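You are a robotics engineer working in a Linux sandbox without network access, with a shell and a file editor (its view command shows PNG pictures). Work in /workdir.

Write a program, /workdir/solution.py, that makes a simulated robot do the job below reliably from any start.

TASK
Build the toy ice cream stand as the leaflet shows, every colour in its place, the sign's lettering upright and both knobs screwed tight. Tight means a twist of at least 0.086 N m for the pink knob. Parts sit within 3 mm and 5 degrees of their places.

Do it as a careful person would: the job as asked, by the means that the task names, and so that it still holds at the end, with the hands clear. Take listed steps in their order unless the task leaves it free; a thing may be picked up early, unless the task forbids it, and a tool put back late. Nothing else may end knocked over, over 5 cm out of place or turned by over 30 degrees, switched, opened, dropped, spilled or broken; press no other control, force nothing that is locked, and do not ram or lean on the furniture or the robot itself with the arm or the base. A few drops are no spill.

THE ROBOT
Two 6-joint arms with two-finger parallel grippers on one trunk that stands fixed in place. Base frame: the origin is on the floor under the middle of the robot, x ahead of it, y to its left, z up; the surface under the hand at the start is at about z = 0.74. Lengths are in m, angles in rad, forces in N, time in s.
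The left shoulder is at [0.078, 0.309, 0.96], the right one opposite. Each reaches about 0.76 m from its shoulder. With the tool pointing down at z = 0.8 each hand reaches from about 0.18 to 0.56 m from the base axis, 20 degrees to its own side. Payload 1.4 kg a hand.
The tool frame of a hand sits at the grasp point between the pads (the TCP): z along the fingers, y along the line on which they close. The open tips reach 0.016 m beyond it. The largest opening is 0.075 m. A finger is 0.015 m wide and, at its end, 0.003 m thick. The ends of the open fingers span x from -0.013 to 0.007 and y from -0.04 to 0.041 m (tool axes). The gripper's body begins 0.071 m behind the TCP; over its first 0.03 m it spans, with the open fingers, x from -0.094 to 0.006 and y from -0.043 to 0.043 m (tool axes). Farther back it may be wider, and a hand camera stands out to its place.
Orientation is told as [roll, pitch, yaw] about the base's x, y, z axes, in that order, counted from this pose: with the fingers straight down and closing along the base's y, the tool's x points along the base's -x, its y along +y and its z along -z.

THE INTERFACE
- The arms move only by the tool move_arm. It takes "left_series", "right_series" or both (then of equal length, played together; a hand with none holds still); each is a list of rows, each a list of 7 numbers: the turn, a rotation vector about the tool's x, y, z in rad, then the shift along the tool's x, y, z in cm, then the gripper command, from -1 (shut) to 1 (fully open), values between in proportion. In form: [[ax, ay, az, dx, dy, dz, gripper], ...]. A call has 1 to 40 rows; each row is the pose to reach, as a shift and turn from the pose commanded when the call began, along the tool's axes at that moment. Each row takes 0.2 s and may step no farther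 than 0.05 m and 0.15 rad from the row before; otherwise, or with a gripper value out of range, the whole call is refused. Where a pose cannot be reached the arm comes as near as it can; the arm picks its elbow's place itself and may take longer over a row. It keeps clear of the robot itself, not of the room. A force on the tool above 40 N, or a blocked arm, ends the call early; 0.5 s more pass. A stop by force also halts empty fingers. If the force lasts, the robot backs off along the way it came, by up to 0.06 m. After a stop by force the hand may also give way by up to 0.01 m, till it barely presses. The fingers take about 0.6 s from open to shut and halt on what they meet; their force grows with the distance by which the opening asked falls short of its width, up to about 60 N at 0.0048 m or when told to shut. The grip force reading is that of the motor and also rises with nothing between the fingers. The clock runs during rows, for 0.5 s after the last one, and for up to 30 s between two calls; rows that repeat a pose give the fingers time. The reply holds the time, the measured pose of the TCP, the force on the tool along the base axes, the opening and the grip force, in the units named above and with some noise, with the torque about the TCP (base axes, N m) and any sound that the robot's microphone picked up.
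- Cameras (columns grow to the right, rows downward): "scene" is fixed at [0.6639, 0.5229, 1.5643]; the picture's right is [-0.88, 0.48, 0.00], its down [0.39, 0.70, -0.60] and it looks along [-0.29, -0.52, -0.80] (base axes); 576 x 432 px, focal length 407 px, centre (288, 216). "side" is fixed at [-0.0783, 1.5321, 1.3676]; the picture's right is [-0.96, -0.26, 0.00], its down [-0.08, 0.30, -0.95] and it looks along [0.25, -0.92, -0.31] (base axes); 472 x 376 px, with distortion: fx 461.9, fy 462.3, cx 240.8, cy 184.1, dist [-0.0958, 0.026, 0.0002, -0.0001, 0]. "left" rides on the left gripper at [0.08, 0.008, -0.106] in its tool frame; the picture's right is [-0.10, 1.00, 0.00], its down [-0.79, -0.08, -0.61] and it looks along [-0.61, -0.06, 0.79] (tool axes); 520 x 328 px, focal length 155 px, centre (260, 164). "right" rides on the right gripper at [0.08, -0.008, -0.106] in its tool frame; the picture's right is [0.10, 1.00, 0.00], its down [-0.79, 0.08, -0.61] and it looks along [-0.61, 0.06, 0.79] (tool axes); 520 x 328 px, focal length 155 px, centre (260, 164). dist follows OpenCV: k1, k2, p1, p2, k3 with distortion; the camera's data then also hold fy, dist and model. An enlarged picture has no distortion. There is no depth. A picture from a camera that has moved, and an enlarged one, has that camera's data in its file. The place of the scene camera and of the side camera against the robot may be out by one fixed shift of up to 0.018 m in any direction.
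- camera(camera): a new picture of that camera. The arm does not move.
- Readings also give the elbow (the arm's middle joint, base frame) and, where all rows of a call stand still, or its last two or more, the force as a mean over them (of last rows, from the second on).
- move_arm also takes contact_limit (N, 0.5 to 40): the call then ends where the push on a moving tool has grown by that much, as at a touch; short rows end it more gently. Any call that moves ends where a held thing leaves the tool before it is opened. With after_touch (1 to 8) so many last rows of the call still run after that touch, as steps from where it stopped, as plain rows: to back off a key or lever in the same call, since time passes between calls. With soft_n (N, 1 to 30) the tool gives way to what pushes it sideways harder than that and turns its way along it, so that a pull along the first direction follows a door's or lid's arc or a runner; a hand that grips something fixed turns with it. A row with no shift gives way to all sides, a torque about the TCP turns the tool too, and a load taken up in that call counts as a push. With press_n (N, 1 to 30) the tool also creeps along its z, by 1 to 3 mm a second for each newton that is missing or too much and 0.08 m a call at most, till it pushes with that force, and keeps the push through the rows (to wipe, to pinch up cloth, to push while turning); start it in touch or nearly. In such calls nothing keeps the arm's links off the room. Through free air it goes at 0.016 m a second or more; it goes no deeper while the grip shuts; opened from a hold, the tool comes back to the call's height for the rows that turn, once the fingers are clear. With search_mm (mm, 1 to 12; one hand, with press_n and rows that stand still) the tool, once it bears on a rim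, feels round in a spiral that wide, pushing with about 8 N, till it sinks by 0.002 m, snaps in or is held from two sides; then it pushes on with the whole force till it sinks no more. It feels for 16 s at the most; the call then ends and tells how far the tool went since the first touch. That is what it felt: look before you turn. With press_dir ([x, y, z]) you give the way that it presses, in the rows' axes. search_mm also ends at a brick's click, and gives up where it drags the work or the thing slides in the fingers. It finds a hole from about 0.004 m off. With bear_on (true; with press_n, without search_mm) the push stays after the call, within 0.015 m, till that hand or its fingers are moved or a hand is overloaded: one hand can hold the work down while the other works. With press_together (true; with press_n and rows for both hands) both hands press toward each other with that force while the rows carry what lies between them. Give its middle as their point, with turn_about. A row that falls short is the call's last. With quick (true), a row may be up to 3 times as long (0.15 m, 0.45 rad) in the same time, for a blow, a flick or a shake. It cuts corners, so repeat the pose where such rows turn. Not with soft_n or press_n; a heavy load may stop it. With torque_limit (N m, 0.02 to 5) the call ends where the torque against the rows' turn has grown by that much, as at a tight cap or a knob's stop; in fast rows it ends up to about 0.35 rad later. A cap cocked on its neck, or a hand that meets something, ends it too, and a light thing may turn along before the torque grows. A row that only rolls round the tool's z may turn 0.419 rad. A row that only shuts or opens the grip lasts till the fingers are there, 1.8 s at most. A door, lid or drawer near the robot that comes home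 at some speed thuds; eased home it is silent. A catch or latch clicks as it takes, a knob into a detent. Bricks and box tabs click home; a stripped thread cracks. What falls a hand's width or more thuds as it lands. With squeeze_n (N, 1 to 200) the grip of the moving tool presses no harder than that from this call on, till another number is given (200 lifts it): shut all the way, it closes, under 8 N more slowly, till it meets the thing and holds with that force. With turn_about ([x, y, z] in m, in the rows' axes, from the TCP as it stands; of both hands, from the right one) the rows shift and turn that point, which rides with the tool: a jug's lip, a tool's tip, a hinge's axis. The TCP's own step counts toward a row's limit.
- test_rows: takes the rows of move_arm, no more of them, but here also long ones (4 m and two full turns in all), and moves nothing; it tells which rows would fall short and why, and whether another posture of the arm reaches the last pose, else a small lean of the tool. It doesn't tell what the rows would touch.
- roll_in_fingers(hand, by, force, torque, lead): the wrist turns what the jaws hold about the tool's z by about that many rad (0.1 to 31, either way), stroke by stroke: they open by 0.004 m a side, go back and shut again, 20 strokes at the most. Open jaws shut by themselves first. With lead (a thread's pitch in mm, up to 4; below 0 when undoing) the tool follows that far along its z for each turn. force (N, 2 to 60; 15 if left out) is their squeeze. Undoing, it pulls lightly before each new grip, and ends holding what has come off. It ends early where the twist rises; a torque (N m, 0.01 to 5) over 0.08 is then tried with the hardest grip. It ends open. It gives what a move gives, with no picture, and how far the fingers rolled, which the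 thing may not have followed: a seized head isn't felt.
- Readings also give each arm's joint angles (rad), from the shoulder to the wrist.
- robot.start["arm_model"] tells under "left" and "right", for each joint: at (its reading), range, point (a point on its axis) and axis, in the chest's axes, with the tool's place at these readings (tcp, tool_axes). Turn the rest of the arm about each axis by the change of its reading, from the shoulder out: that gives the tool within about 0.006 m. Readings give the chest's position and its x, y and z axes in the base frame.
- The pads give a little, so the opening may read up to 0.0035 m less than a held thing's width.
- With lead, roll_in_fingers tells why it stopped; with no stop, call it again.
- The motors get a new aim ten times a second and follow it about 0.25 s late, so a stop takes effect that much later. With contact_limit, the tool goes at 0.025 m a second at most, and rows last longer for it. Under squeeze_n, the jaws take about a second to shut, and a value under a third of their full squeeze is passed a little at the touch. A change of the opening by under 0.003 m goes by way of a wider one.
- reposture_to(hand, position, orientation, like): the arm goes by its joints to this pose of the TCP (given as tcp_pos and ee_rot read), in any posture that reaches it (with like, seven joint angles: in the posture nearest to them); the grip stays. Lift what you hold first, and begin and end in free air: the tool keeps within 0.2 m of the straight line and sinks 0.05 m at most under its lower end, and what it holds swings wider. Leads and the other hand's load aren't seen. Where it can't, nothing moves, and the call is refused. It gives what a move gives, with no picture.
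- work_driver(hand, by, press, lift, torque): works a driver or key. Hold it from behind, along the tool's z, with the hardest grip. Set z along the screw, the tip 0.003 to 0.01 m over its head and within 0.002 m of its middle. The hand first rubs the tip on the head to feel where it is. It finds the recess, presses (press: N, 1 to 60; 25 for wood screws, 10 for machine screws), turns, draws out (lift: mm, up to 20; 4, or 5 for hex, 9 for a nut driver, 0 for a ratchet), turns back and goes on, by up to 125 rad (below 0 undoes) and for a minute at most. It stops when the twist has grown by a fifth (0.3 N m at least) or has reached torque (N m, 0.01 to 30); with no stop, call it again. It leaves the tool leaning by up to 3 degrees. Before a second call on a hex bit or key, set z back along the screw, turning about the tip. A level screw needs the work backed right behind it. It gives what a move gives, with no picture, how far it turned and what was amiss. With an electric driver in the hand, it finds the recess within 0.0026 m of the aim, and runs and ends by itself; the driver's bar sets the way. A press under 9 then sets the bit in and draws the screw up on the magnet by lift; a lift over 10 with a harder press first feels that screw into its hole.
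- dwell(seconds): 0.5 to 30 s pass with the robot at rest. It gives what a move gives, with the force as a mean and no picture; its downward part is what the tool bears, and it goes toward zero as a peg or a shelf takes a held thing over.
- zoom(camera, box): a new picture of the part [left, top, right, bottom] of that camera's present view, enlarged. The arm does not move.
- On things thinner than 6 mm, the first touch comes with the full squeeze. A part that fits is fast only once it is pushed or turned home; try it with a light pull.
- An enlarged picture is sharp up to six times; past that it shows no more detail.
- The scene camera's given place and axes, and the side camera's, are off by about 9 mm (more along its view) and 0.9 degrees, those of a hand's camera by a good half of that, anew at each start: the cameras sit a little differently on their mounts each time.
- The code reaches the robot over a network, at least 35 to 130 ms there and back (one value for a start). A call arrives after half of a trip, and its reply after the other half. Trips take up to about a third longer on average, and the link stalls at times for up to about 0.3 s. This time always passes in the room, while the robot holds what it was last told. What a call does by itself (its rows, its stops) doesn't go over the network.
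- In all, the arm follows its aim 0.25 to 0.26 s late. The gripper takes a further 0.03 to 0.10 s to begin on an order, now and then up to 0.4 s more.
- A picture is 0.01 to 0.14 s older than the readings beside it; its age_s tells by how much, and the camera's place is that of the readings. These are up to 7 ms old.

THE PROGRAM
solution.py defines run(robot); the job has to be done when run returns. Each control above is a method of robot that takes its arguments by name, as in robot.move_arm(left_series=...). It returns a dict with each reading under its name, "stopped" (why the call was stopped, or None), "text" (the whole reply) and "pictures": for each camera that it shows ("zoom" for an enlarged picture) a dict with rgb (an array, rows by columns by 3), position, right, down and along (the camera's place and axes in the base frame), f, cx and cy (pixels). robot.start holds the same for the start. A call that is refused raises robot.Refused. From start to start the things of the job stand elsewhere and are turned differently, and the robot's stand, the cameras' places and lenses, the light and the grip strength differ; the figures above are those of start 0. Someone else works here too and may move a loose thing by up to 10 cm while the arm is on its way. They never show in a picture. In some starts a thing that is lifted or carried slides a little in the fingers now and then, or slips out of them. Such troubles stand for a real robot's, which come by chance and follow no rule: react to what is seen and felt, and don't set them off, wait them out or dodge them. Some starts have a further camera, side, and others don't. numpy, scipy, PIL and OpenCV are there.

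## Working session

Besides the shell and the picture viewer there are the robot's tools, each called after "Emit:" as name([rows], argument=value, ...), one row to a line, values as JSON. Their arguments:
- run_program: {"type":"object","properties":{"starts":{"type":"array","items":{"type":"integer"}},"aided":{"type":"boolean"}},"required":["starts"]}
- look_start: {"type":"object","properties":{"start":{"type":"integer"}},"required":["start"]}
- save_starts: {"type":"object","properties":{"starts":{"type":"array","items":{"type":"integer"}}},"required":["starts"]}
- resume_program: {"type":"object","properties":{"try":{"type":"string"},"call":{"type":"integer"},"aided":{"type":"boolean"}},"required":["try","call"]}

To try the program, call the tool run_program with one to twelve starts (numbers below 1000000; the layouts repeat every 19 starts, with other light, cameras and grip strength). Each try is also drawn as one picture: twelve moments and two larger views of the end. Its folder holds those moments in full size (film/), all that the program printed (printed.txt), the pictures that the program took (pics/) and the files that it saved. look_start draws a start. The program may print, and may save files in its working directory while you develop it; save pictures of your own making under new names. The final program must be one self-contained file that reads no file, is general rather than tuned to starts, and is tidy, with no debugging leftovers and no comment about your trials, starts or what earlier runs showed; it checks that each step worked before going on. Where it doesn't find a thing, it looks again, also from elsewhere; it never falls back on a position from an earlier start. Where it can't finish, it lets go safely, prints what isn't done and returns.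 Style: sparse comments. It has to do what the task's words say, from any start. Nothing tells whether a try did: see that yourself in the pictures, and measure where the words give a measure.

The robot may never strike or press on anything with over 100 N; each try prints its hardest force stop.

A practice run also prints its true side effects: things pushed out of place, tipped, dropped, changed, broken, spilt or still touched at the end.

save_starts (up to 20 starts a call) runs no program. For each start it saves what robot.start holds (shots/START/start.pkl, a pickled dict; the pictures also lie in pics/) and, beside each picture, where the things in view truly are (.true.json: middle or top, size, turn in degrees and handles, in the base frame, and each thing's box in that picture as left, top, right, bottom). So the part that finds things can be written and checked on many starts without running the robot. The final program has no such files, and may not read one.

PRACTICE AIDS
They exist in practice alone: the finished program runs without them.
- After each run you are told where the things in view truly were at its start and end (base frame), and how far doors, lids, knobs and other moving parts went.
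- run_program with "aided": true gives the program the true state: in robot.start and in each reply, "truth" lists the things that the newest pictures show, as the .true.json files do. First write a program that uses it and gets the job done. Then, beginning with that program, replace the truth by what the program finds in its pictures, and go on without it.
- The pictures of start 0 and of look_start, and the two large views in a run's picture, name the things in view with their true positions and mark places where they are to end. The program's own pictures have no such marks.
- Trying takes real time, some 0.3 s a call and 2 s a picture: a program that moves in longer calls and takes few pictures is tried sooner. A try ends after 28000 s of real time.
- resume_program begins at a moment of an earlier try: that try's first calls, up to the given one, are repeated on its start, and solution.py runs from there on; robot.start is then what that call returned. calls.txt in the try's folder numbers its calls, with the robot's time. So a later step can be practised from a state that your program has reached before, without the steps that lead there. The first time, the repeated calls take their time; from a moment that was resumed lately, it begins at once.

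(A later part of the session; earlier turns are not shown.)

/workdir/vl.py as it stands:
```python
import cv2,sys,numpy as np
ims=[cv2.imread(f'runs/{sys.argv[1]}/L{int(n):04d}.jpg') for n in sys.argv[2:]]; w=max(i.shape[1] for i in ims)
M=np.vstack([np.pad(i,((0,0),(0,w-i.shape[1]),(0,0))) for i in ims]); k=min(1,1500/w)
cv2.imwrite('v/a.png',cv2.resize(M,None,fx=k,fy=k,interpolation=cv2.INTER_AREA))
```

```bash
cd /workdir && awk -F'[][ ]' '($2>=196 && $2<=320) || ($2>=437 && $2<=540) || ($2>=579 && $2<=690)' runs/030_start2021/dbg.txt | grep -vE "register|final|hand off|travel|beliefs|counter [0-9]" | sed -E 's/ (counter|blue|green|yellow|brown|cone|swirl|sign):[0-9.]+\[[0-9, ]*\]//g; s/ hand .*//' | cut -c1-150 | head -80
```

```text
[196 310] TROUBLE laid down pink
[227 317] find pink  0.23 [ 0.2699 -0.4291  0.7403] lean 0.00
[276 352] find pink  0.21 [ 0.2648 -0.4227  0.7402] lean 0.00
[276 352] find pink fallen 0.67 [ 0.2611 -0.3919  0.7727] lean 2.32
[276 352] STASH m05 call 276
[276 352] choose pink right 0.1 tilt 90 grip [-3.5 -0.5 17. ] lean 0.00 RELAY [ 0.3 -0.4  0.8]
[280 386]   look pink:0.89[60, 74, 60]
[282 388]   look pink:0.94[72]
[283 390]   at grasp [-0.4  0.9  0.2 -8.7  5.8  5.7]
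[284 392]   width 0.0441 0.044
[290 396]   look pink:0.95[104, 0, 56, 38]
[294 399]   look pink:0.96[114, 56, 40]
[294 399]   aim [ 2.3  0.8  9.5 -7.9 -7.6  2.5]
[295 403]   down [ 0.6 -0.3 -1.  -1.6  0.2 -2.9] [ 0.  -0.4  5. ]
[295 403]   home [ 0.6 -0.3 -1.  -1.6  0.2 -2.9] [ 0.  -0.4  5. ]
[300 406]   look pink:0.97[126, 74, 54]
[300 406]   confirm [-1.6  0.2 -0.  -5.5  0.5  8.5]
[300 406] STASH m06 call 300
[300 406] choose pink right 3.0 tilt 50 grip [-2.7  0.  19.2] lean 0.00  [ 0.4 -0.   0.8]
[304 412]   look cherry:0.93[23, 46, 23] pink:0.97[81, 75, 59]
[306 415]   look cherry:0.68[5] pink:0.94[96]
[307 417]   at grasp [-0.8 -0.2  0.6  5.9 -2.3 -2.4]
[308 418]   width 0.0433 0.044
[314 427]   look pink:0.97[71, 56, 101, 75]
[318 435]   look pink:0.97[88, 101, 74]
[318 435]   aim [-0.3  3.6 21.   5.9 -6.2  3.5]
[319 443]   down [ 1.3  1.3  0.8  3.6 -5.9  1.3] [-0.3 -1.3  1.7]
[320 444]   home [  3.1   3.2   1.8  12.2 -14.7   3.3] [-3.  -2.4  5.7]
[437 702] TROUBLE laid down purple
[468 710] find purple  0.25 [0.3468 0.2274 0.7407] lean 0.00
[517 746] find purple  0.25 [0.3496 0.2302 0.7408] lean 0.00
[517 746] find purple fallen 0.71 [0.3359 0.2437 0.7637] lean 1.65
[517 746] STASH m12 call 517
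[517 746] choose purple right 2.2 tilt 55 grip [-2.6 -1.1 19. ] lean 0.00  [ 0.4 -0.2  0.8]
[521 782]   look purple:0.96[63, 82, 87]
[523 784]   look purple:0.93[73]
[524 786]   at grasp [-0.4  1.   1.  -9.6 -5.  -2.5]
[525 788]   width 0.0427 0.044
[530 809]   look purple:0.93[74, 49, 85] pink:0.91[0, 31, 0]
[533 818]   look purple:0.94[95, 83] pink:0.35[0, 0]
[533 818]   aim [-0.6  0.3 19.5 -1.7  3.5  6.8]
[534 824]   down [ 2.1  1.5  0.9  4.9 -8.1  1.1] [-2.7 -2.5  2. ]
[535 825]   home [  6.7   2.7   2.   14.3 -28.2  -6.8] [-1.4 -0.1  3.4]
[540 828]   look purple:0.97[109, 84, 31]
[540 828]   confirm [  -1.5    0.5   -0.1    1.7    0.8 1575.8]
[540 828] STASH m13 call 540
[540 828] choose swirl left 2.5 tilt 20 grip [ 0.  0. 17.] lean 0.00  [ 0.4 -0.   0.9]
[579 924] TROUBLE laid down cherry
[610 932] find cherry  0.36 [ 0.2625 -0.3569  0.7409] lean 0.00
[662 968] find cherry  0.49 [ 0.2625 -0.3579  0.741 ] lean 0.00
[662 968] STASH m15 call 662
[662 968] choose cherry right 3.2 tilt 15 grip [ 0.  0. 19.] lean 0.00  [ 0.4 -0.1  0.9]
[666 980]   look cherry:0.68[37, 45, 37]
[668 982]   look cherry:0.78[41]
[669 984]   at grasp [ 1.1 -0.7  0.3  0.6  6.5 -3.8]
[670 986]   width 0.0274 0.028
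[676 994]   look cherry:0.78[37, 10, 10, 0] pink:0.90[0, 27, 0, 0] purple:0.98[90, 54, 98, 31]
[679 1006]   look cherry:0.62[51, 19] pink:0.35[0, 0] purple:0.96[106, 30]
[679 1006]   aim [  0.6   1.9  18.9 -19.7  -3.    3.1]
[680 1014]   down [  8.    6.3  14.4  30.3 -31.4   4.3] [3.3 1.8 9.9]
[685 1017]   look cherry:0.66[51, 13, 18] pink:0.35[0, 0, 0] purple:0.97[105, 57, 29]
[685 1017]   aim [  1.   -0.4  19.9  -2.9 -13.8  -3.4]
[686 1027]   down [  7.7   6.   13.5  24.7 -38.1   2.6] [2.6 2.3 9.9]
```

```bash
cd /workdir && python3 vl.py 030_start2016 439 458 541 543 && cp v/a.png v/b.png && python3 vl.py 030_start2021 666 685
```

```text
(no output)
```

View /workdir/v/b.png

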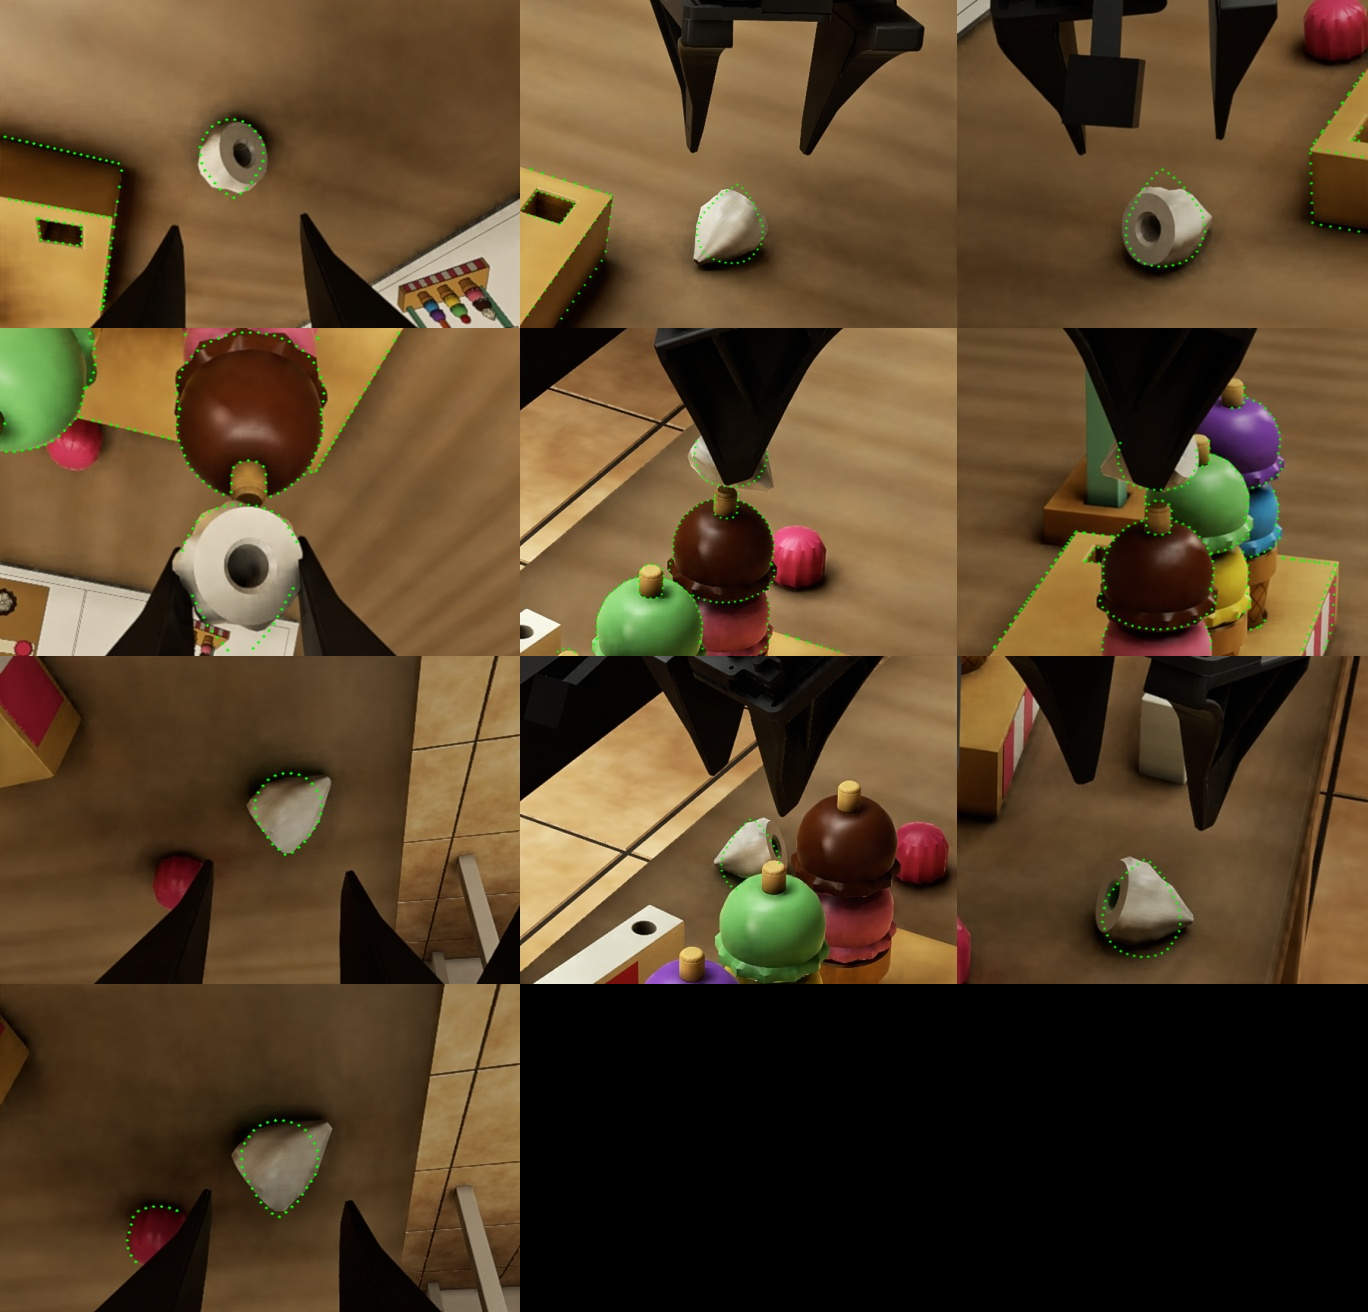

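View /workdir/v/a.png

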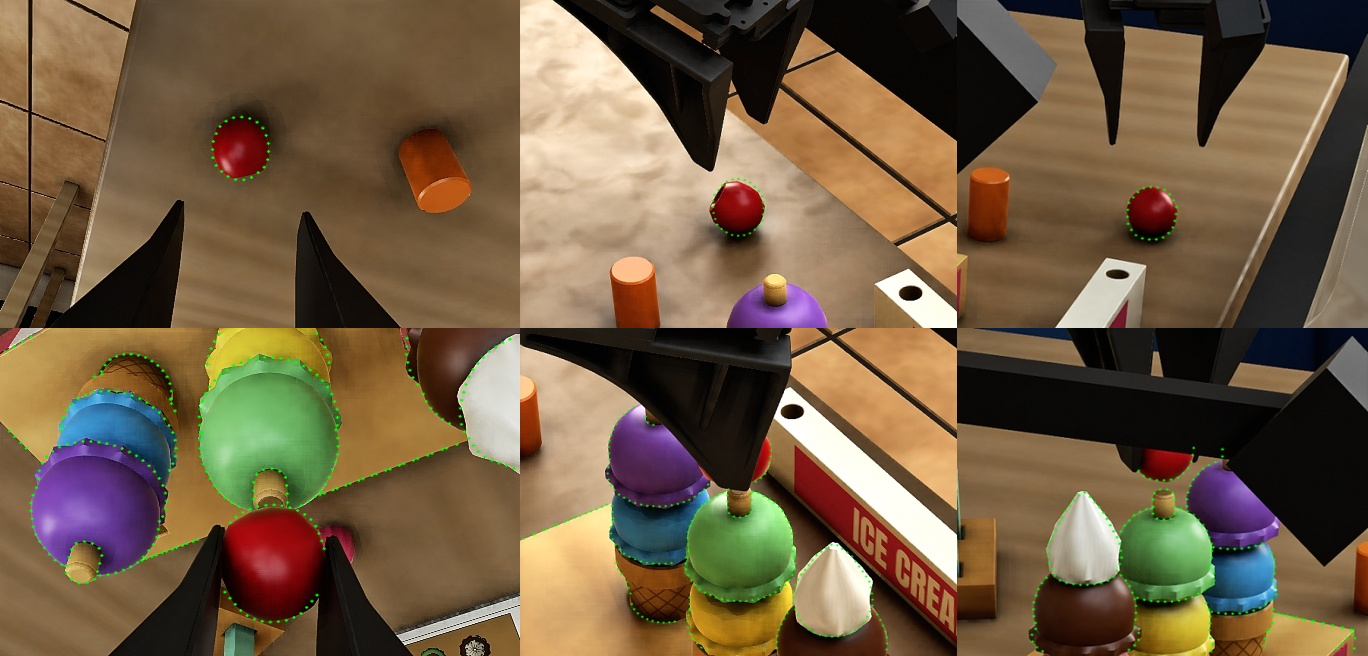

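```bash
cd /workdir && F='grep -vE register|final|hand.off|beliefs'; (awk -F'[][ ]' '($2>=368 && $2<=420) || ($2>=503 && $2<=556)' runs/030_start2015/dbg.txt; echo; awk -F'[][ ]' '($2>=506 && $2<=560)' runs/030_start2030/dbg.txt; echo;  awk -F'[][ ]' '($2>=1549)' runs/030_start2021/dbg.txt) | $F | sed -E 's/ (counter|blue|green|yellow|brown|cone|pink|purple):[0-9.]+\[[0-9, ]*\]//g' | cut -c1-170
```

```text
[372 637]   look hand [ 0.4135  0.0245 -0.2209  0.5776 -0.8121  0.6972]
[372 637]   confirm [   0.1    0.1    0.     5.8    4.7 1572.5]
[372 637] STASH m11 call 372
[372 637] choose swirl right 1.9 tilt 35 grip [ 0.  0. 17.] lean 0.00  [0.4 0.  0.9]
[372 637] travel left 0.018 [array([0.373, 0.033, 0.974]), array([0.317, 0.167, 1.009]), array([0.226, 0.339, 1.039]), array([0.11, 0.54, 1.  ])]
[373 650] travel right 0.018 [array([ 0.359, -0.325,  0.963]), array([ 0.509, -0.153,  0.903]), array([ 0.624, -0.07 ,  0.839]), array([ 0.583, -0.029,  0.811])]
[377 684]   look swirl:0.98[44, 52, 32] hand [-1.1  0.7 -0.6  0.1 -0.3  1.9]
[378 687] TROUBLE the fingers did not get to the swirl
[378 687] travel right 0.009 [array([ 0.588, -0.028,  0.854]), array([ 0.399, -0.224,  0.931]), array([ 0.24, -0.42,  1.  ])]
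[409 724] counter 1.45 0.64 [ 0.447  -0.0495  0.74  ] -1.5775120160371439
[409 724] STASH m12 call 409
[409 724] choose swirl right 1.5 tilt 35 grip [ 0.  0. 17.] lean 0.00  [0.4 0.  0.9]
[409 724] travel right 0.018 [array([ 0.445, -0.256,  0.918]), array([ 0.587, -0.031,  0.811])]
[413 737]   look swirl:0.98[45, 64, 32] hand [-0.692  -0.1409  0.0151  0.4322  0.2046  0.4632]
[415 740]   look swirl:0.94[49] hand [ 0.4  0.1  0.3  0.5  0.2 -1.6]
[416 742]   at grasp [-1.   0.5  2.   4.5  2.3  2.5]
[417 744]   width 0.0281 0.029
[418 745] travel right 0.018 [array([0.55 , 0.003, 0.918]), array([0.42 , 0.013, 0.94 ])]
[503 907]   down [ 0.4 -0.3  6.9  1.  -1.8 -4. ] [ 2.3  2.4 -0.1]
[504 908]   home [ 1.  -0.2  0.3  2.8 -8.8 -3.9] [1.7 2.  1.4]
[508 911]   look post:0.97[101, 134] hand [ 0.0749 -0.221   0.5135  0.0393 -0.6657 -0.0429]
[508 911]   confirm [    0.5     0.1     0.2     1.1    -3.2 -3128.7]
[508 911] STASH m16 call 508
[508 911] choose post right 4.4 tilt 30 grip [  0.   0. 140.] lean 0.00  [ 0.5 -0.2  0.8]
[508 911] travel right 0.018 [array([ 0.466, -0.122,  0.988]), array([ 0.52 , -0.266,  0.959]), array([ 0.535, -0.266,  0.933])]
[512 928]   look post:0.37[135, 113, 82] hand [ 0.0135 -0.9036 -0.5253 -0.2699  0.4787 -0.6917]
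[512 928] TROUBLE the post is not where it was
[512 928] travel right 0.018 [array([ 0.24, -0.42,  1.  ])]
[543 932] counter 1.38 0.62 [ 0.447  -0.0495  0.74  ] -1.5767187257258044
[543 932] find post  0.53 [ 0.547  -0.2597  0.7447] lean 0.02
[543 932] STASH m17 call 543
[543 932] choose post right 4.4 tilt 30 grip [  0.   0. 140.] lean 0.00  [ 0.5 -0.2  0.8]
[543 932] travel right 0.018 [array([ 0.32 , -0.317,  0.99 ]), array([ 0.513, -0.249,  0.932])]
[547 945]   look post:0.98[136, 114, 105] hand [-0.4639 -0.1274  0.0916  1.1435  0.2089 -0.315 ]
[549 948]   look post:0.94[137] hand [ 0.1     0.0602  0.1574  0.0743 -0.3267  0.0051]
[550 950]   at grasp [ 1.2  2.1  0.4 -4.2 -7.2  3.5]
[551 952]   width 0.0173 0.018
[552 953] travel right 0.018 [array([ 0.511, -0.203,  0.965]), array([ 0.482, -0.168,  0.945])]

[506 787]   look cherry:0.96[50, 67, 42] swirl:0.97[34, 54, 30] hand [ 0.2867 -0.53   -0.3156 -0.7916  0.5586 -0.3766]
[506 787]   confirm [ 0.3  0.3 -0.1  0.2  0.4  3.3]
[506 787] STASH m14 call 506
[506 787] choose toffee right 4.7 tilt 20 grip [ 0.  0. 22.] lean 0.00  [ 0.4 -0.1  0.9]
[506 787] travel right 0.018 [array([ 0.409, -0.001,  0.959]), array([ 0.311, -0.223,  0.818])]
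[510 803]   look toffee:0.95[52, 56, 59] hand [-0.1  0.2 -0.2  0.7  2.1  0.1]
[511 805] TROUBLE the fingers did not get to the toffee
[511 805] travel right 0.018 [array([ 0.266, -0.267,  0.874]), array([ 0.24, -0.42,  1.  ])]
[540 810] counter 1.12 0.64 [0.4584 0.0096 0.74  ] -1.5632951601398928
[540 810] find post  0.07 [ 0.2106 -0.1573  0.7438] lean 0.07
[540 810] travel left 0.018 [array([0.257, 0.263, 1.03 ])]
[548 817] travel left 0.018 [array([0.343, 0.151, 1.03 ])]
[556 820] travel left 0.018 [array([0.432, 0.275, 1.03 ])]

[1549 2458] TROUBLE the cherry does not go in
[1550 2459] travel right 0.009 [array([ 0.272, -0.07 ,  0.872]), array([ 0.278, -0.078,  0.846]), array([ 0.304, -0.036,  0.783])]
[1555 2496]   look cherry:0.78[32, 22, 30, 21] hand [-0.2  0.3 -0.   0.9 -0.2  1.8]
[1559 2503]   look cherry:0.77[46, 31, 22] hand [ 0.319  -0.8643 -0.1524  0.1027  0.2738 -0.0799]
[1559 2503]   aim [ 0.4 -0.1  7.6 -7.6 11.  -6.6]
[1560 2508]   down [ 1.   0.5  1.6 -2.  -4.1 -0.6] [-2.3 -3.4 12.6]
[1560 2508]   home [ 1.   0.5  1.6 -2.  -4.1 -0.6] [-2.3 -3.4 12.6]
[1561 2509]    >> move_arm stops so far: 1, the hardest at 40 N | stopped in row 2 (right hand): the force on the tool passed its limit at 40 N (the readings are from aft
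[1561 2509] real 6134 s cpu 1768 {'move_arm': 2506, 'zoom': 1207}
```

```bash
cd /workdir && wc -l src/*.py exp.py build.sh && cat exp.py && cat build.sh && cat src/f_plan.py
```

```text
   144 src/a_geo.py
   184 src/b_parts.py
   247 src/c_view.py
   247 src/d_arm.py
   140 src/e_find.py
   155 src/f_plan.py
   319 src/g_scene.py
   593 src/h_work.py
    80 src/x_dev.py
    27 exp.py
     1 build.sh
  2137 total
ROLES=[([0.7576, -0.7241, 1.4014],"cone swirl toffee post"),([0.7491, 0.4385, 1.4596],"pink purple cherry")]
class Tester(Builder):
    todo = None
    def next_step(self):
        if self.todo is None:
            key = self.fixed[0].first['position']
            self.todo = next((v.split() for k, v in ROLES if norm(np.subtract(key, k)) < 0.001), []); self.test = bool(self.todo); say('ROLE', self.todo)
        seat = self.undone()[0]
        if self.test and not self.todo and seat.kind in ('sign', 'knob') and not any(t.fallen for t in self.things): raise SystemError('test over')
        if seat.kind in self.todo and not (seat.kind == 'cone' and sum(t.kind == 'cone' for t in self.loose()) > 1):
            self.todo.remove(seat.kind); thing = [t for t in self.loose() if t.kind == seat.kind][0]
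            g = Grasps(thing.kind, True); op = self.openings(g, thing); found = []
            for spot in islice(self.spots(thing, thing.pose.p, 1.35), 40):
                pick = self.best_pick(g, op, spot)
                if pick and pick.merit > 0: found.append((pick, spot))
                if len(found) > 3: break
            if found:
                pick, spot = found[np.random.default_rng().integers(len(found))]; arm = pick.arm
                say('LAY', thing.kind, spot.pose(self.counter).p, spot.pose(self.counter).R[:, 2])
                self.take(pick); turns, merit = self.rate_turns(arm, spot)
                self.travel(arm, spot.pose(self.counter).raised(0.015) * turns[merit.argmax()] * thing.local.inv())
                arm.open_to(0.07); arm.nudge(0.06 * UP)
                raise Trouble('laid down ' + thing.kind)
        super().next_step()
@guarded
def run(robot):
    Tester(robot).build()
cd /workdir; cat "$@" > solution.py; python3 -c "import ast;ast.parse(open('solution.py').read())"; date


# ---------------------------------------------------------------- planning

PAD = np.array([-0.005, 0.0, 0.008])
TRUNK_ZONE = (block("dark", 205, 440, 783, 863, -34), Pose(np.zeros(3)), None)
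SHOULDER = lathe("dark", (55, -100), (55, 120))


def probes(piece, gap, need):
    """Points over a piece, and the room that they need."""
    return thinned(np.vstack([piece.vertices, piece.surface(1500)[0]]), gap, 300), need


FINGER_PROBES = {side: list(map(probes, FINGERS[side], (0.005, 0.007, 0.009), (0, 0.002, 0.004))) for side in (-1, 1)}
HAND_PROBES = list(map(probes, HAND + LENS, (0.012, 0.015, 0.015, 0.007, 0.01), (0.006, 0.01, 0.01, 0.004, 0.006)))


def least_room(points, need, solids, rooms):
    """Lowers each solid's room to its distance from each row of points."""
    centre = points.mean(1)
    radius = norm(points - centre[:, None], axis=2).max()
    low, high = centre.min(0) - radius - 0.1, centre.max(0) + radius + 0.1
    for (piece, pose, _), least in zip(solids, rooms):
        middle = pose(piece.centre)
        if (middle + piece.radius > low).all() and (middle - piece.radius < high).all():
            back = pose.inv()
            near = (piece.distance(back(centre)) - radius - need < least) & (least > -0.01)
            if near.any():
                least[near] = np.minimum(least[near], piece.distance(back(points[near])).min(1) - need)


class Space:
    """Where one arm can go among the solids, with its fingers this wide and maybe a load."""

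    def __init__(self, arm, solids, width, load=None, floor=TABLE):
        self.arm, self.solids, self.floor = arm, solids, floor
        fingers = [(points + [0, side * width / 2, 0], need) for side in (-1, 1) for points, need in FINGER_PROBES[side]]
        shoulder = (SHOULDER, Pose(arm.chain.base), None)
        self.probes = [(*probe, [shoulder, TRUNK_ZONE]) for probe in fingers + HAND_PROBES]
        if load:
            self.probes.append((load.local(load.shape.skin), 0.002, [shoulder]))

    def readings(self, poses):
        """About what the arm would read at these poses."""
        reads = poses * self.arm.fingers.inv()
        error = self.arm.bend.error(reads, 0.0)
        return Pose(reads.p - error[:, :3], mat(-error[:, 3:]) @ reads.R)

    def reach(self, poses):
        """The margin to the joints' limits."""
        reads = self.readings(poses)
        return self.arm.chain.solve(reads.p, reads.R)[1]

    def room(self, poses, most=0.03, each=False):
        """The least distance to anything, or to each thing, up to the most that matters."""
        reads, least, count = self.readings(poses), np.full(len(poses.p), most), len(self.solids) + 3
        rooms = np.tile(least, (count, 1)) if each else [least] * count
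        for points, need, body in self.probes:
            placed = poses(points)
            np.minimum(rooms[0], placed[..., 2].min(1) - need - self.floor, out=rooms[0])
            least_room(reads(points), need, body, rooms[1:3])
            least_room(placed, need, self.solids, rooms[3:])
        elbow, end, wrist = self.arm.chain.solve(poses.p, poses.R)[2]
        least_room(np.stack([wrist] + [end + (elbow - end) * k / 6 for k in range(6)], 1), 0.052, self.solids, rooms[3:])
        return rooms if each else least

    def merit(self, poses, shifts, need=0.002, margin=0.03):
        """How good each pose is, with its shifted copies; minus infinity where one is out of reach or blocked."""
        reach = np.min([self.reach(poses.shifted(d)) for d in shifts], 0)
        room = np.where(reach > margin, 1.0, -1.0)
        for d in shifts:
            open_ = room > need
            if open_.any():
                room[open_] = np.minimum(room[open_], self.room(poses.shifted(d)[open_], 0.012))
        return np.where(room > need, np.interp(reach, [0, 0.12, 0.35], [-1.5, 0.35, 1]) + room / 0.008, -np.inf)

    def route(self, start, goal, margin):
        """A free way between two poses, by the lazy search of a roadmap; None if there is none."""
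        rng, chain, n = np.random.default_rng(), self.arm.chain, 500
        ends = stack([start, goal])
        tight, least_reach = self.room(ends, each=True)[:, None] - 0.002, min(0.02, self.reach(ends).min() - 0.01)

        def clear(poses):
            """What is close to one of the ends may stay so near that end."""
            away = norm(poses.p[:, None] - ends.p, axis=2)
            return (self.room(poses, each=True) > np.minimum(margin, (tight + 0.25 * away).min(2))).all(0)

        def free(a, b):
            way = stack(between([a, b], 0.012, 0.06))
            return (self.reach(way) > least_reach).all() and clear(way).all()

        if free(start, goal):
            return [goal]
        pick = rng.integers(2, size=n)
        p = start.p + rng.uniform(-0.1, 1.1, (n, 1)) * (goal.p - start.p) + rng.normal(size=(n, 3)) * [0.07, 0.07, 0.02]
        p[:, 2] += rng.uniform(0, 0.2, n)
        own = tool_axes(heading(p - chain.base) + rng.normal(size=n) * 0.4, rng.uniform(0.1, 1.0, n))
        R = np.where(rng.random((n, 1, 1)) < 0.5, own, ends.R[pick])
        close = [end.shifted(d * k) for end in (start, goal) for k in (0.03, 0.06, 0.1, 0.15)
                 for d in (UP, -end.R[:, 2], unit(UP + unit(chain.base - end.p)))]
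        nodes = Pose(np.vstack([stack(close).p, p]), np.vstack([stack(close).R, R]))
        nodes = nodes[self.reach(nodes) > least_reach + 0.01]
        nodes = nodes[clear(nodes)]
        nodes = Pose(np.vstack([ends.p, nodes.p]), np.vstack([ends.R, nodes.R]))
        angle = np.arccos(np.clip((np.einsum("aij,bij->ab", nodes.R, nodes.R) - 1) / 2, -1, 1))
        length = np.hypot(norm(nodes.p[:, None] - nodes.p, axis=2), 0.15 * angle)
        cost, checked = length + length ** 2 * 0.5 + 0.02, set()
        for _ in range(600):
            before = dijkstra(cost, indices=0, return_predecessors=True)[1]
            if before[1] < 0:
                return None
            path = [1]
            while path[0]:
                path.insert(0, before[path[0]])
            for a, b in zip(path, path[1:]):
                if (a, b) not in checked:
                    if not free(nodes[a], nodes[b]):
                        cost[a, b] = cost[b, a] = 0
                        break
                    checked.add((a, b))
            else:
                return [nodes[k] for k in path[1:]]
        return None


def way_out(kind, tools):
    """The direction in which the fingers come to a kind of thing and leave it."""
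    y = tools.R[..., 1]
    return -tools.R[..., 2] if kind == "post" else unit(UP - y * y[..., 2:])


class Grasps:
    """The ways to hold a kind of thing: poses of the tool in its frame, by yaw and sort."""

    def __init__(self, kind, fallen=False):
        self.kind, self.shape, self.slack = kind, SHAPES[kind], 0.014 if kind == "sign" else 0.02
        tilts = np.radians(np.r_[-120:-59:15, -15:40:10, 40:76:5, 80:151:10] if fallen else np.r_[-15:76:5])
        sorts = [(tilt, *grip) for grip in self.shape.grips for tilt in tilts]
        tilt, x, height, self.width, cost = np.array(sorts).T
        self.cost = 1000 * cost + 1.5 * abs(tilt - 0.35) + 3 * np.maximum(abs(tilt) - 0.7, 0)
        count = 2 if kind == "sign" else self.shape.turns or 48
        self.yaws = np.arange(count) * 2 * np.pi / count
        R = rz(self.yaws)[:, None] @ tool_axes(0.0, tilt)
        self.poses = Pose(np.c_[x, 0 * x, height] - R @ (PAD + 0.0035 * fallen * UP), R)

    def rate(self, arm, solids, pose, slack, depth=0.0):
        """The merit of each grasp on the thing at a pose, where it has to rise by depth to come free."""
        merit, tools = np.full((len(self.yaws), len(self.width)), -np.inf), pose * self.poses
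        for width in set(self.width):
            chosen = np.broadcast_to(self.width == width, merit.shape)
            out = way_out(self.kind, tools[chosen])
            shifts = [0 * UP, 0.025 * out, 0.05 * out] + [(depth + 0.012) * UP] * (depth > 0.02 or self.kind == "post")
            merit[chosen] = Space(arm, solids, min(width + slack, 0.075)).merit(tools[chosen], shifts)
        return merit
```

```bash
cd /workdir && cat src/g_scene.py
```

```text
# ---------------------------------------------------------------- the scene

PARTS = {"sign": 1, "post": 2, "blue": 1, "purple": 1, "green": 1, "pink": 1, "yellow": 1, "brown": 1,
         "cherry": 1, "toffee": 1, "knob": 2, "cone": 3, "swirl": 1}
ORIGIN = Pose(np.zeros(3))
CELLS = [cube(0, 1) * [0.12, 0.125, 0.03] + [x, y, TABLE + 0.025] for x in (0.26, 0.45, 0.64) for y in np.arange(-0.42, 0.4, 0.2)]
PARKING = ((0.24, 0.42, 0.3), (0.19, 0.5, 0.8), (0.11, 0.54, 1.3))
LOOKOUTS = np.array([(0.27, 0.3, -0.3, 0.17), (0.33, 0.13, -0.2, 0.24), (0.45, 0.3, 0.0, 0.33)])


class Scene:
    """The arms, the cameras, and what is known of the things on the table."""

    def __init__(self, robot):
        self.arms = [Arm(robot, side) for side in SIDES]
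        self.fixed = [Camera(robot, name) for name in ("scene", "side") if name in robot.start["pictures"]]
        self.things, self.doubted, self.calibrated, self.counter = [Thing("trunk", ORIGIN)], [], [], None
        self.chance = np.random.default_rng(0)

    def solids(self, *without):
        return [solid for thing in self.things if thing not in without for solid in thing.solids()]

    def obstacles(self, arm, *without):
        return self.solids(arm.held, *without) + [s for other in self.arms if other is not arm for s in other.solids()]

    def view(self, camera, points, most=6.0):
        picture = camera.take(points, most)
        robot_debug.keep(camera.name, picture, self)  #dbg
        for arm in self.arms:
            if arm.camera is camera:
                arm.set_reading(camera_pose(picture) * arm.mount.inv())
        return View(picture, camera.frame, lambda: [s for arm in self.arms for s in arm.solids(arm.camera is camera)])

    def sees(self, camera, points, *without):
        """The share of these points that a camera has a clear view of."""
        view = View(camera.first, camera.frame)
        blockers = self.solids(*without) + [s for arm in self.arms for s in arm.solids(arm.camera is camera)]
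        return (view.inside(view.pixels(points)) & ~view.hidden(points, blockers)).mean()

    def travel(self, arm, goal, margin=0.018):
        space = Space(arm, self.obstacles(arm), max(arm.width, 0 if arm.held else arm.opening), arm.held, TABLE + 0.06)
        for margin in (margin, margin, 0.009, 0.004):
            way = space.route(arm.pose, goal, margin)
            if way:
                arm.residue = np.zeros(6)
                say("travel", arm.side, margin, [w.p for w in way])  #dbg
                return arm.arrive(*way, step=min(2 * margin, 0.035), turn=min(7 * margin, 0.12))
        raise Trouble(f"no free way for the {arm.side} arm")

    def spread_arms(self):
        """Takes each arm to the parking place where it hides least of the table."""
        view = View(self.fixed[0].first, self.fixed[0].frame)
        grid = np.array([[x, y, TABLE + z] for x in np.arange(0.2, 0.7, 0.04) for y in np.arange(-0.48, 0.45, 0.04)
                         for z in (0, 0.15)])
        for arm in self.arms:
            side = -arm.chain.sign
            spots = [Pose([x, y * side, 1.0], tool_axes(yaw * side, 0.1)) for x, y, yaw in PARKING]
            arm.parking = min(spots, key=lambda spot: view.hidden(grid, arm.solids(pose=spot)).mean())
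            arm.move(Pose([*arm.pose.p[:2] * [0.9, 1], 1.0], arm.pose.R), arm.parking, rest=1)

    def park(self, arm):
        if norm(arm.pose.p - arm.parking.p) > 0.03:
            self.travel(arm, arm.parking)

    def make_way(self, arm):
        for other in self.arms:
            if other is not arm:
                self.park(other)

    def register(self, camera, frame):
        """Fits an uncertain frame that carries the camera to the counter. Returns whether that worked."""
        corners = self.counter.pose(self.counter.shape.vertices)
        sd = np.sqrt(np.diag(frame.cov))
        doubt = sd[:3].max() + sd[3:].max() * norm(corners[0] - frame.pose.p)
        view = self.view(camera, (corners[:, None] + cube(0, 0.005 + 1.2 * doubt)).reshape(-1, 3))
        local, cov, best = frame.local, frame.cov, (0, None)
        for k in range(12):
            x = self.chance.multivariate_normal(np.zeros(6), cov) * (k > 0)
            count, share = fit([view], [self.counter], self.solids, 6, {frame: local * Pose(x[:3], mat(x[3:]))})[view, self.counter]
            best = max(best, (share * min(1, count / 120), frame.local), key=lambda b: b[0])
            frame.local, frame.cov = local, cov
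            if best[0] > 0.88 - 0.02 * k:
                break
        say("register", camera.name, k, "%.2f" % best[0], "doubt %.4f" % doubt)  #dbg
        if best[0] < 0.5:
            return False
        if doubt > 0.012:
            frame.local = best[1]
            view = self.view(camera, corners)
            frame.local, frame.cov = local, cov
        report = fit([view], [self.counter], self.solids, 3, {frame: best[1]}, min(1, 0.002 / doubt))
        say("   final", report[view, self.counter])  #dbg
        if report[view, self.counter][1] > 0.6:
            return True
        frame.local, frame.cov = local, cov
        return False

    def calibrate(self, arm):
        registered = self.register(arm.camera, arm.hand)
        if registered:
            say("  hand off", arm.side, arm.pose.minus(arm.true(arm.read)) * 1000)  #dbg
            arm.learn()
        return registered

    def find_fingers(self, arm):
        """Measures where the fingers are against the hand's camera."""
        frame = Frame(ORIGIN, spread(0.005, 0.005, 0.005, 0.008, 0.008, 0.008))
        views, tips, report = [], [], {}
        for width in (0.03, 0.07):
            arm.open_to(width)
            tips = [Thing(f"tip{side}", Pose([0, side * arm.width / 2, 0]), None, frame) for side in (-1, 1)]
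            view = self.view(arm.camera, arm.pose(cube(0, 1) * [0.015, width / 2 + 0.012, 0.018]))
            view.frame, view.screens = Frame(arm.camera.frame.local), list
            report = fit([view], tips, rounds=7)
            say("fingers", arm.side, frame.local.minus(ORIGIN) * 1000, list(report.values()))  #dbg
        if min(share for _, share in report.values()) < 0.4:
            return False
        arm.fingers = arm.fingers * frame.local
        arm.camera.frame.local = arm.fingers.inv() * arm.mount
        arm.set_reading(arm.read)
        return True

    def viewpoints(self, arm, point, heights, most):
        """Free and varied poses of a hand from which its camera sees a point."""
        rng, n = self.chance, 400
        yaw = heading(point - arm.chain.base) + rng.uniform(-0.7, 0.7, n)
        p = point * [1, 1, 0] - rz(yaw)[..., 0] * rng.uniform(0, 0.14, (n, 1)) + np.outer(rng.uniform(*heights, n), UP)
        poses = Pose(p, tool_axes(yaw + rng.uniform(-0.2, 0.2, n), rng.uniform(0.1, 0.7, n)))
        space = Space(arm, self.obstacles(arm), 0.075, arm.held, TABLE + 0.06)
        poses = poses[space.reach(poses) > 0.15]
        poses = poses[space.room(poses) > 0.028] if len(poses.p) else poses
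        if not len(poses.p):
            return []
        marks = np.c_[poses.p, 0.1 * poses.R.reshape(-1, 9)]
        return [poses[(marks == mark).all(1).argmax()] for mark in thinned(marks, 0.02, most)]

    def spot_counter(self, camera):
        """Places at which a camera that is not yet calibrated may see the counter, and their scores."""
        for found in islice(sightings([self.view(camera, CELLS[0], 1)], "counter", stances("counter"), []), 3):
            view, rated = self.view(camera, found.pose(found.shape.vertices * [1.3, 1.6, 1])).frozen(), []
            for turn in (0, np.pi):
                thing = Thing("counter", found.pose * Pose([0, 0, 0], rz(turn)))
                thing.loosen(0.015, 0.02, 0.02 if camera in self.fixed else 0.07, 0.08)
                fit([view], [thing], rounds=7)
                rated.append((belief([view], thing, [])[1], thing.pose))
            (score, pose), eye = max(rated, key=lambda r: r[0]), view.frame.pose.p
            say("counter", camera.name, [round(r[0], 2) for r in rated], pose.p, pose.yaw, pose.lean)  #dbg
            ray = pose.p - eye if camera in self.fixed else swing(pose.R[:, 2], UP) @ (pose.p - eye)
            yield score, Pose(eye + ray * (TABLE - eye[2]) / ray[2], rz(pose.yaw))
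            if score > 0.55:
                return

    def find_counter(self):
        rated = [(0.0, None), *self.spot_counter(self.fixed[0])]
        for arm in self.arms:
            if rated[-1][0] <= 0.55:
                arm.move(self.lookouts(arm, 0.05)[1], rest=1)
                rated += self.spot_counter(arm.camera)
                arm.move(arm.parking)
        score, pose = max(rated, key=lambda r: r[0])
        if score < 0.42:
            raise Trouble("the counter was not found")
        self.counter = Thing("counter", pose)
        self.things.append(self.counter)

    def calibrate_fixed(self):
        for arm in self.arms:
            self.park(arm)
        for camera in self.fixed:
            if camera not in self.calibrated and self.register(camera, camera.frame):
                self.calibrated.append(camera)
                camera.frame.cov = None

    def find_trunk(self):
        """Ties the world's axes to the robot's trunk, which is surer than the given places of the cameras."""
        views, rated = [self.view(camera, CELLS[0], 1) for camera in self.calibrated], []
        for x in (0, -0.02, 0.02, -0.04, 0.04):
            trunk = Thing("trunk", Pose([x, 0, 0]))
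            trunk.loosen(0.015, 1e-4, 1e-4, 0.01)
            rated.append((share_found(fit(views, [trunk], rounds=6), trunk), trunk.pose))
        share, pose = max(rated, key=lambda r: r[0])
        say("trunk", [round(r[0], 2) for r in rated], pose.p, pose.yaw)  #dbg
        if share > 0.55:
            for frame in [self.counter] + [camera.frame for camera in self.calibrated]:
                frame.local = pose.inv() * frame.local

    def survey(self):
        albums = self.overview() + self.look_round(0.02)
        score, stand = find(albums, "leaflet", [])
        say("leaflet %.2f" % score, stand and stand.pose.p)  #dbg
        if score > 0.25:
            self.things.append(stand)
        self.recognise(albums, 0.3)
        self.recognise(albums, 0.2)

    def calibrate_arms(self):
        for arm in self.arms:
            self.make_way(arm)
            for pose in self.viewpoints(arm, self.counter.centre, (0.85, 0.93), 3):
                self.travel(arm, pose, 0.025)
                self.calibrate(arm)
                if not arm.fingers.p.any():
                    self.find_fingers(arm)
            self.park(arm)
            if not arm.fingers.p.any():
                raise Trouble(f"the {arm.side} fingers do not show")

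    def album(self, camera, reach):
        """A whole picture, and enlargements of the table as far as it shows within reach."""
        views = [self.view(camera, CELLS[0], 1)]
        for cell in CELLS:
            middle = cell.mean(0)
            if norm((middle - camera.frame.pose.p)[:2]) < reach and self.sees(camera, (cell + middle) / 2, *self.things) > 0.3:
                views.append(self.view(camera, cell))
        return [view.frozen() for view in views]

    def overview(self):
        return [self.album(camera, np.inf) for camera in self.calibrated]

    def lookouts(self, arm, stray):
        """Poses high above the table, which stray a little from one time to the next."""
        side, spots = -arm.chain.sign, LOOKOUTS + stray * self.chance.uniform(-1, 1, (3, 4)) * [0.5, 1, 3, 1]
        return [Pose([x, y * side, 1.03], tool_axes(yaw * side, tilt)) for x, y, yaw, tilt in spots]

    def look_round(self, stray):
        albums = []
        for arm in self.arms:
            self.make_way(arm)
            for pose in self.lookouts(arm, stray):
                if Space(arm, self.obstacles(arm), 0.075).merit(stack([pose]), [0 * UP], 0.011)[0] > -np.inf:
                    self.travel(arm, pose)
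                    if self.calibrate(arm):
                        albums.append(self.album(arm.camera, 0.36))
            self.park(arm)
        return albums

    def lacking(self):
        return [kind for kind, count in PARTS.items() for _ in range(count - sum(t.kind == kind for t in self.things))]

    def recognise(self, albums, least, fallen=False):
        """Adds the lacking parts that the albums show well enough."""
        for kind in self.lacking():
            score, thing = find(albums, kind, self.solids(), fallen, self.doubted)
            say("find", kind, "fallen" * fallen, "%.2f" % score, thing and thing.pose.p, thing and "lean %.2f" % thing.pose.lean)  #dbg
            if score > least:
                self.things.append(thing)
                self.add_holder()

    def add_holder(self):
        """Two posts that stand side by side stand in their holder."""
        feet = [thing.pose.p for thing in self.things if thing.kind == "post"]
        if self.things[-1].kind == "post" and len(feet) == 2 and abs(norm(feet[0] - feet[1]) - 0.056) < 0.012:
            self.things = [thing for thing in self.things if thing.kind != "holder"]
            self.things.append(Thing("holder", Pose([*np.mean(feet, 0)[:2], TABLE], rz(heading(feet[1] - feet[0])))))

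    def forget(self, thing):
        self.things.remove(thing)
        self.doubted.append(thing)

    def follow_counter(self, albums):
        counter, views = self.counter, clearest(albums, self.counter)
        counter.loosen(0.003, 1e-5, 1e-5, 0.015)
        fit(views, [counter], self.solids)
        counter.cov, (weight, score) = None, belief(views, counter, self.solids())
        say("counter %.2f %.2f" % (weight, score), counter.pose.p, counter.pose.yaw)  #dbg
        if score < 0.3:
            better, found = find(albums, "counter", [])
            if better > score + 0.1:
                counter.local = Pose([*found.pose.p[:2], TABLE], rz(found.pose.yaw))

    def unseen(self, albums, least):
        """The parts that the albums should show, but don't."""
        rated = [(thing, *belief(clearest(albums, thing), thing, self.solids())) for thing in self.things if thing.kind in PARTS]
        say("beliefs", " ".join("%s:%.1f/%.0f" % (t.kind[:3], w, 100 * s) for t, w, s in rated))  #dbg
        return [thing for thing, weight, score in rated if weight > 0.5 and score < least]

    def review(self):
        """Checks all that is known against fresh pictures, and looks for what is lacking."""
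        albums = self.overview()
        self.follow_counter(albums)
        self.recognise(albums, 0.42)
        if self.lacking() or self.unseen(albums, 0.15) or not albums:
            albums += self.look_round(0.05)
            for thing in self.unseen(albums, 0.15):
                self.forget(thing)
            self.recognise(albums, 0.35)
            self.recognise(albums, 0.3, fallen=True)
            self.recognise(albums, 0.2)

    def seek_lower(self, views, thing, best):
        """A tall thing that has slid down in the fingers still fits most of its old outline, so it is tried lower."""
        pose, others = thing.pose, self.solids(thing)
        for drop in (0, 0.005, 0.01):
            lower = Thing(thing.kind, pose.raised(-drop), spread(0.002, 0.002, 0.002, 0.03, 0.03, 0.03))
            share = share_found(fit(views, [lower], others.copy, rounds=3), lower)
            if drop and share > best + 0.02:
                say("  slid", "%.2f > %.2f" % (share, best), lower.pose.minus(pose) * 1000)  #dbg
                thing.put(lower.pose, None, thing.parent)
            best = max(best, share)
        return best

    def look(self, arm, points, things, fixed_too=True, wide=False):
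        """Fits the hand and these things to fresh pictures. Returns the share of each thing's outline that was found."""
        views = [self.view(arm.camera, points)]
        if wide:
            views.append(self.view(arm.camera, self.counter.pose(self.counter.shape.vertices)))
        for camera in self.calibrated * fixed_too:
            if self.sees(camera, points.mean(0) + (points - points.mean(0)) / 2, *things) > 0.2:
                views.append(self.view(camera, points))
                views[-1].frame = Frame(ORIGIN, spread(0.0015, 0.0015, 0.002, 0.0005, 0.0005, 0.001), camera.frame)
        report = fit(views, things, self.solids)
        found = {thing: share_found(report, thing) for thing in things}
        if arm.held in things:
            found[arm.held] = self.seek_lower([view.frozen() for view in views], arm.held, found[arm.held])
        robot_debug.draw(views, things, self)  #dbg
        say("  look", " ".join(f"{t.kind}:{found[t]:.2f}" + str([report[v, t][0] for v in views]) for t in things), "hand", arm.pose.minus(arm.true(arm.read)) * 1000)  #dbg
        return found
```

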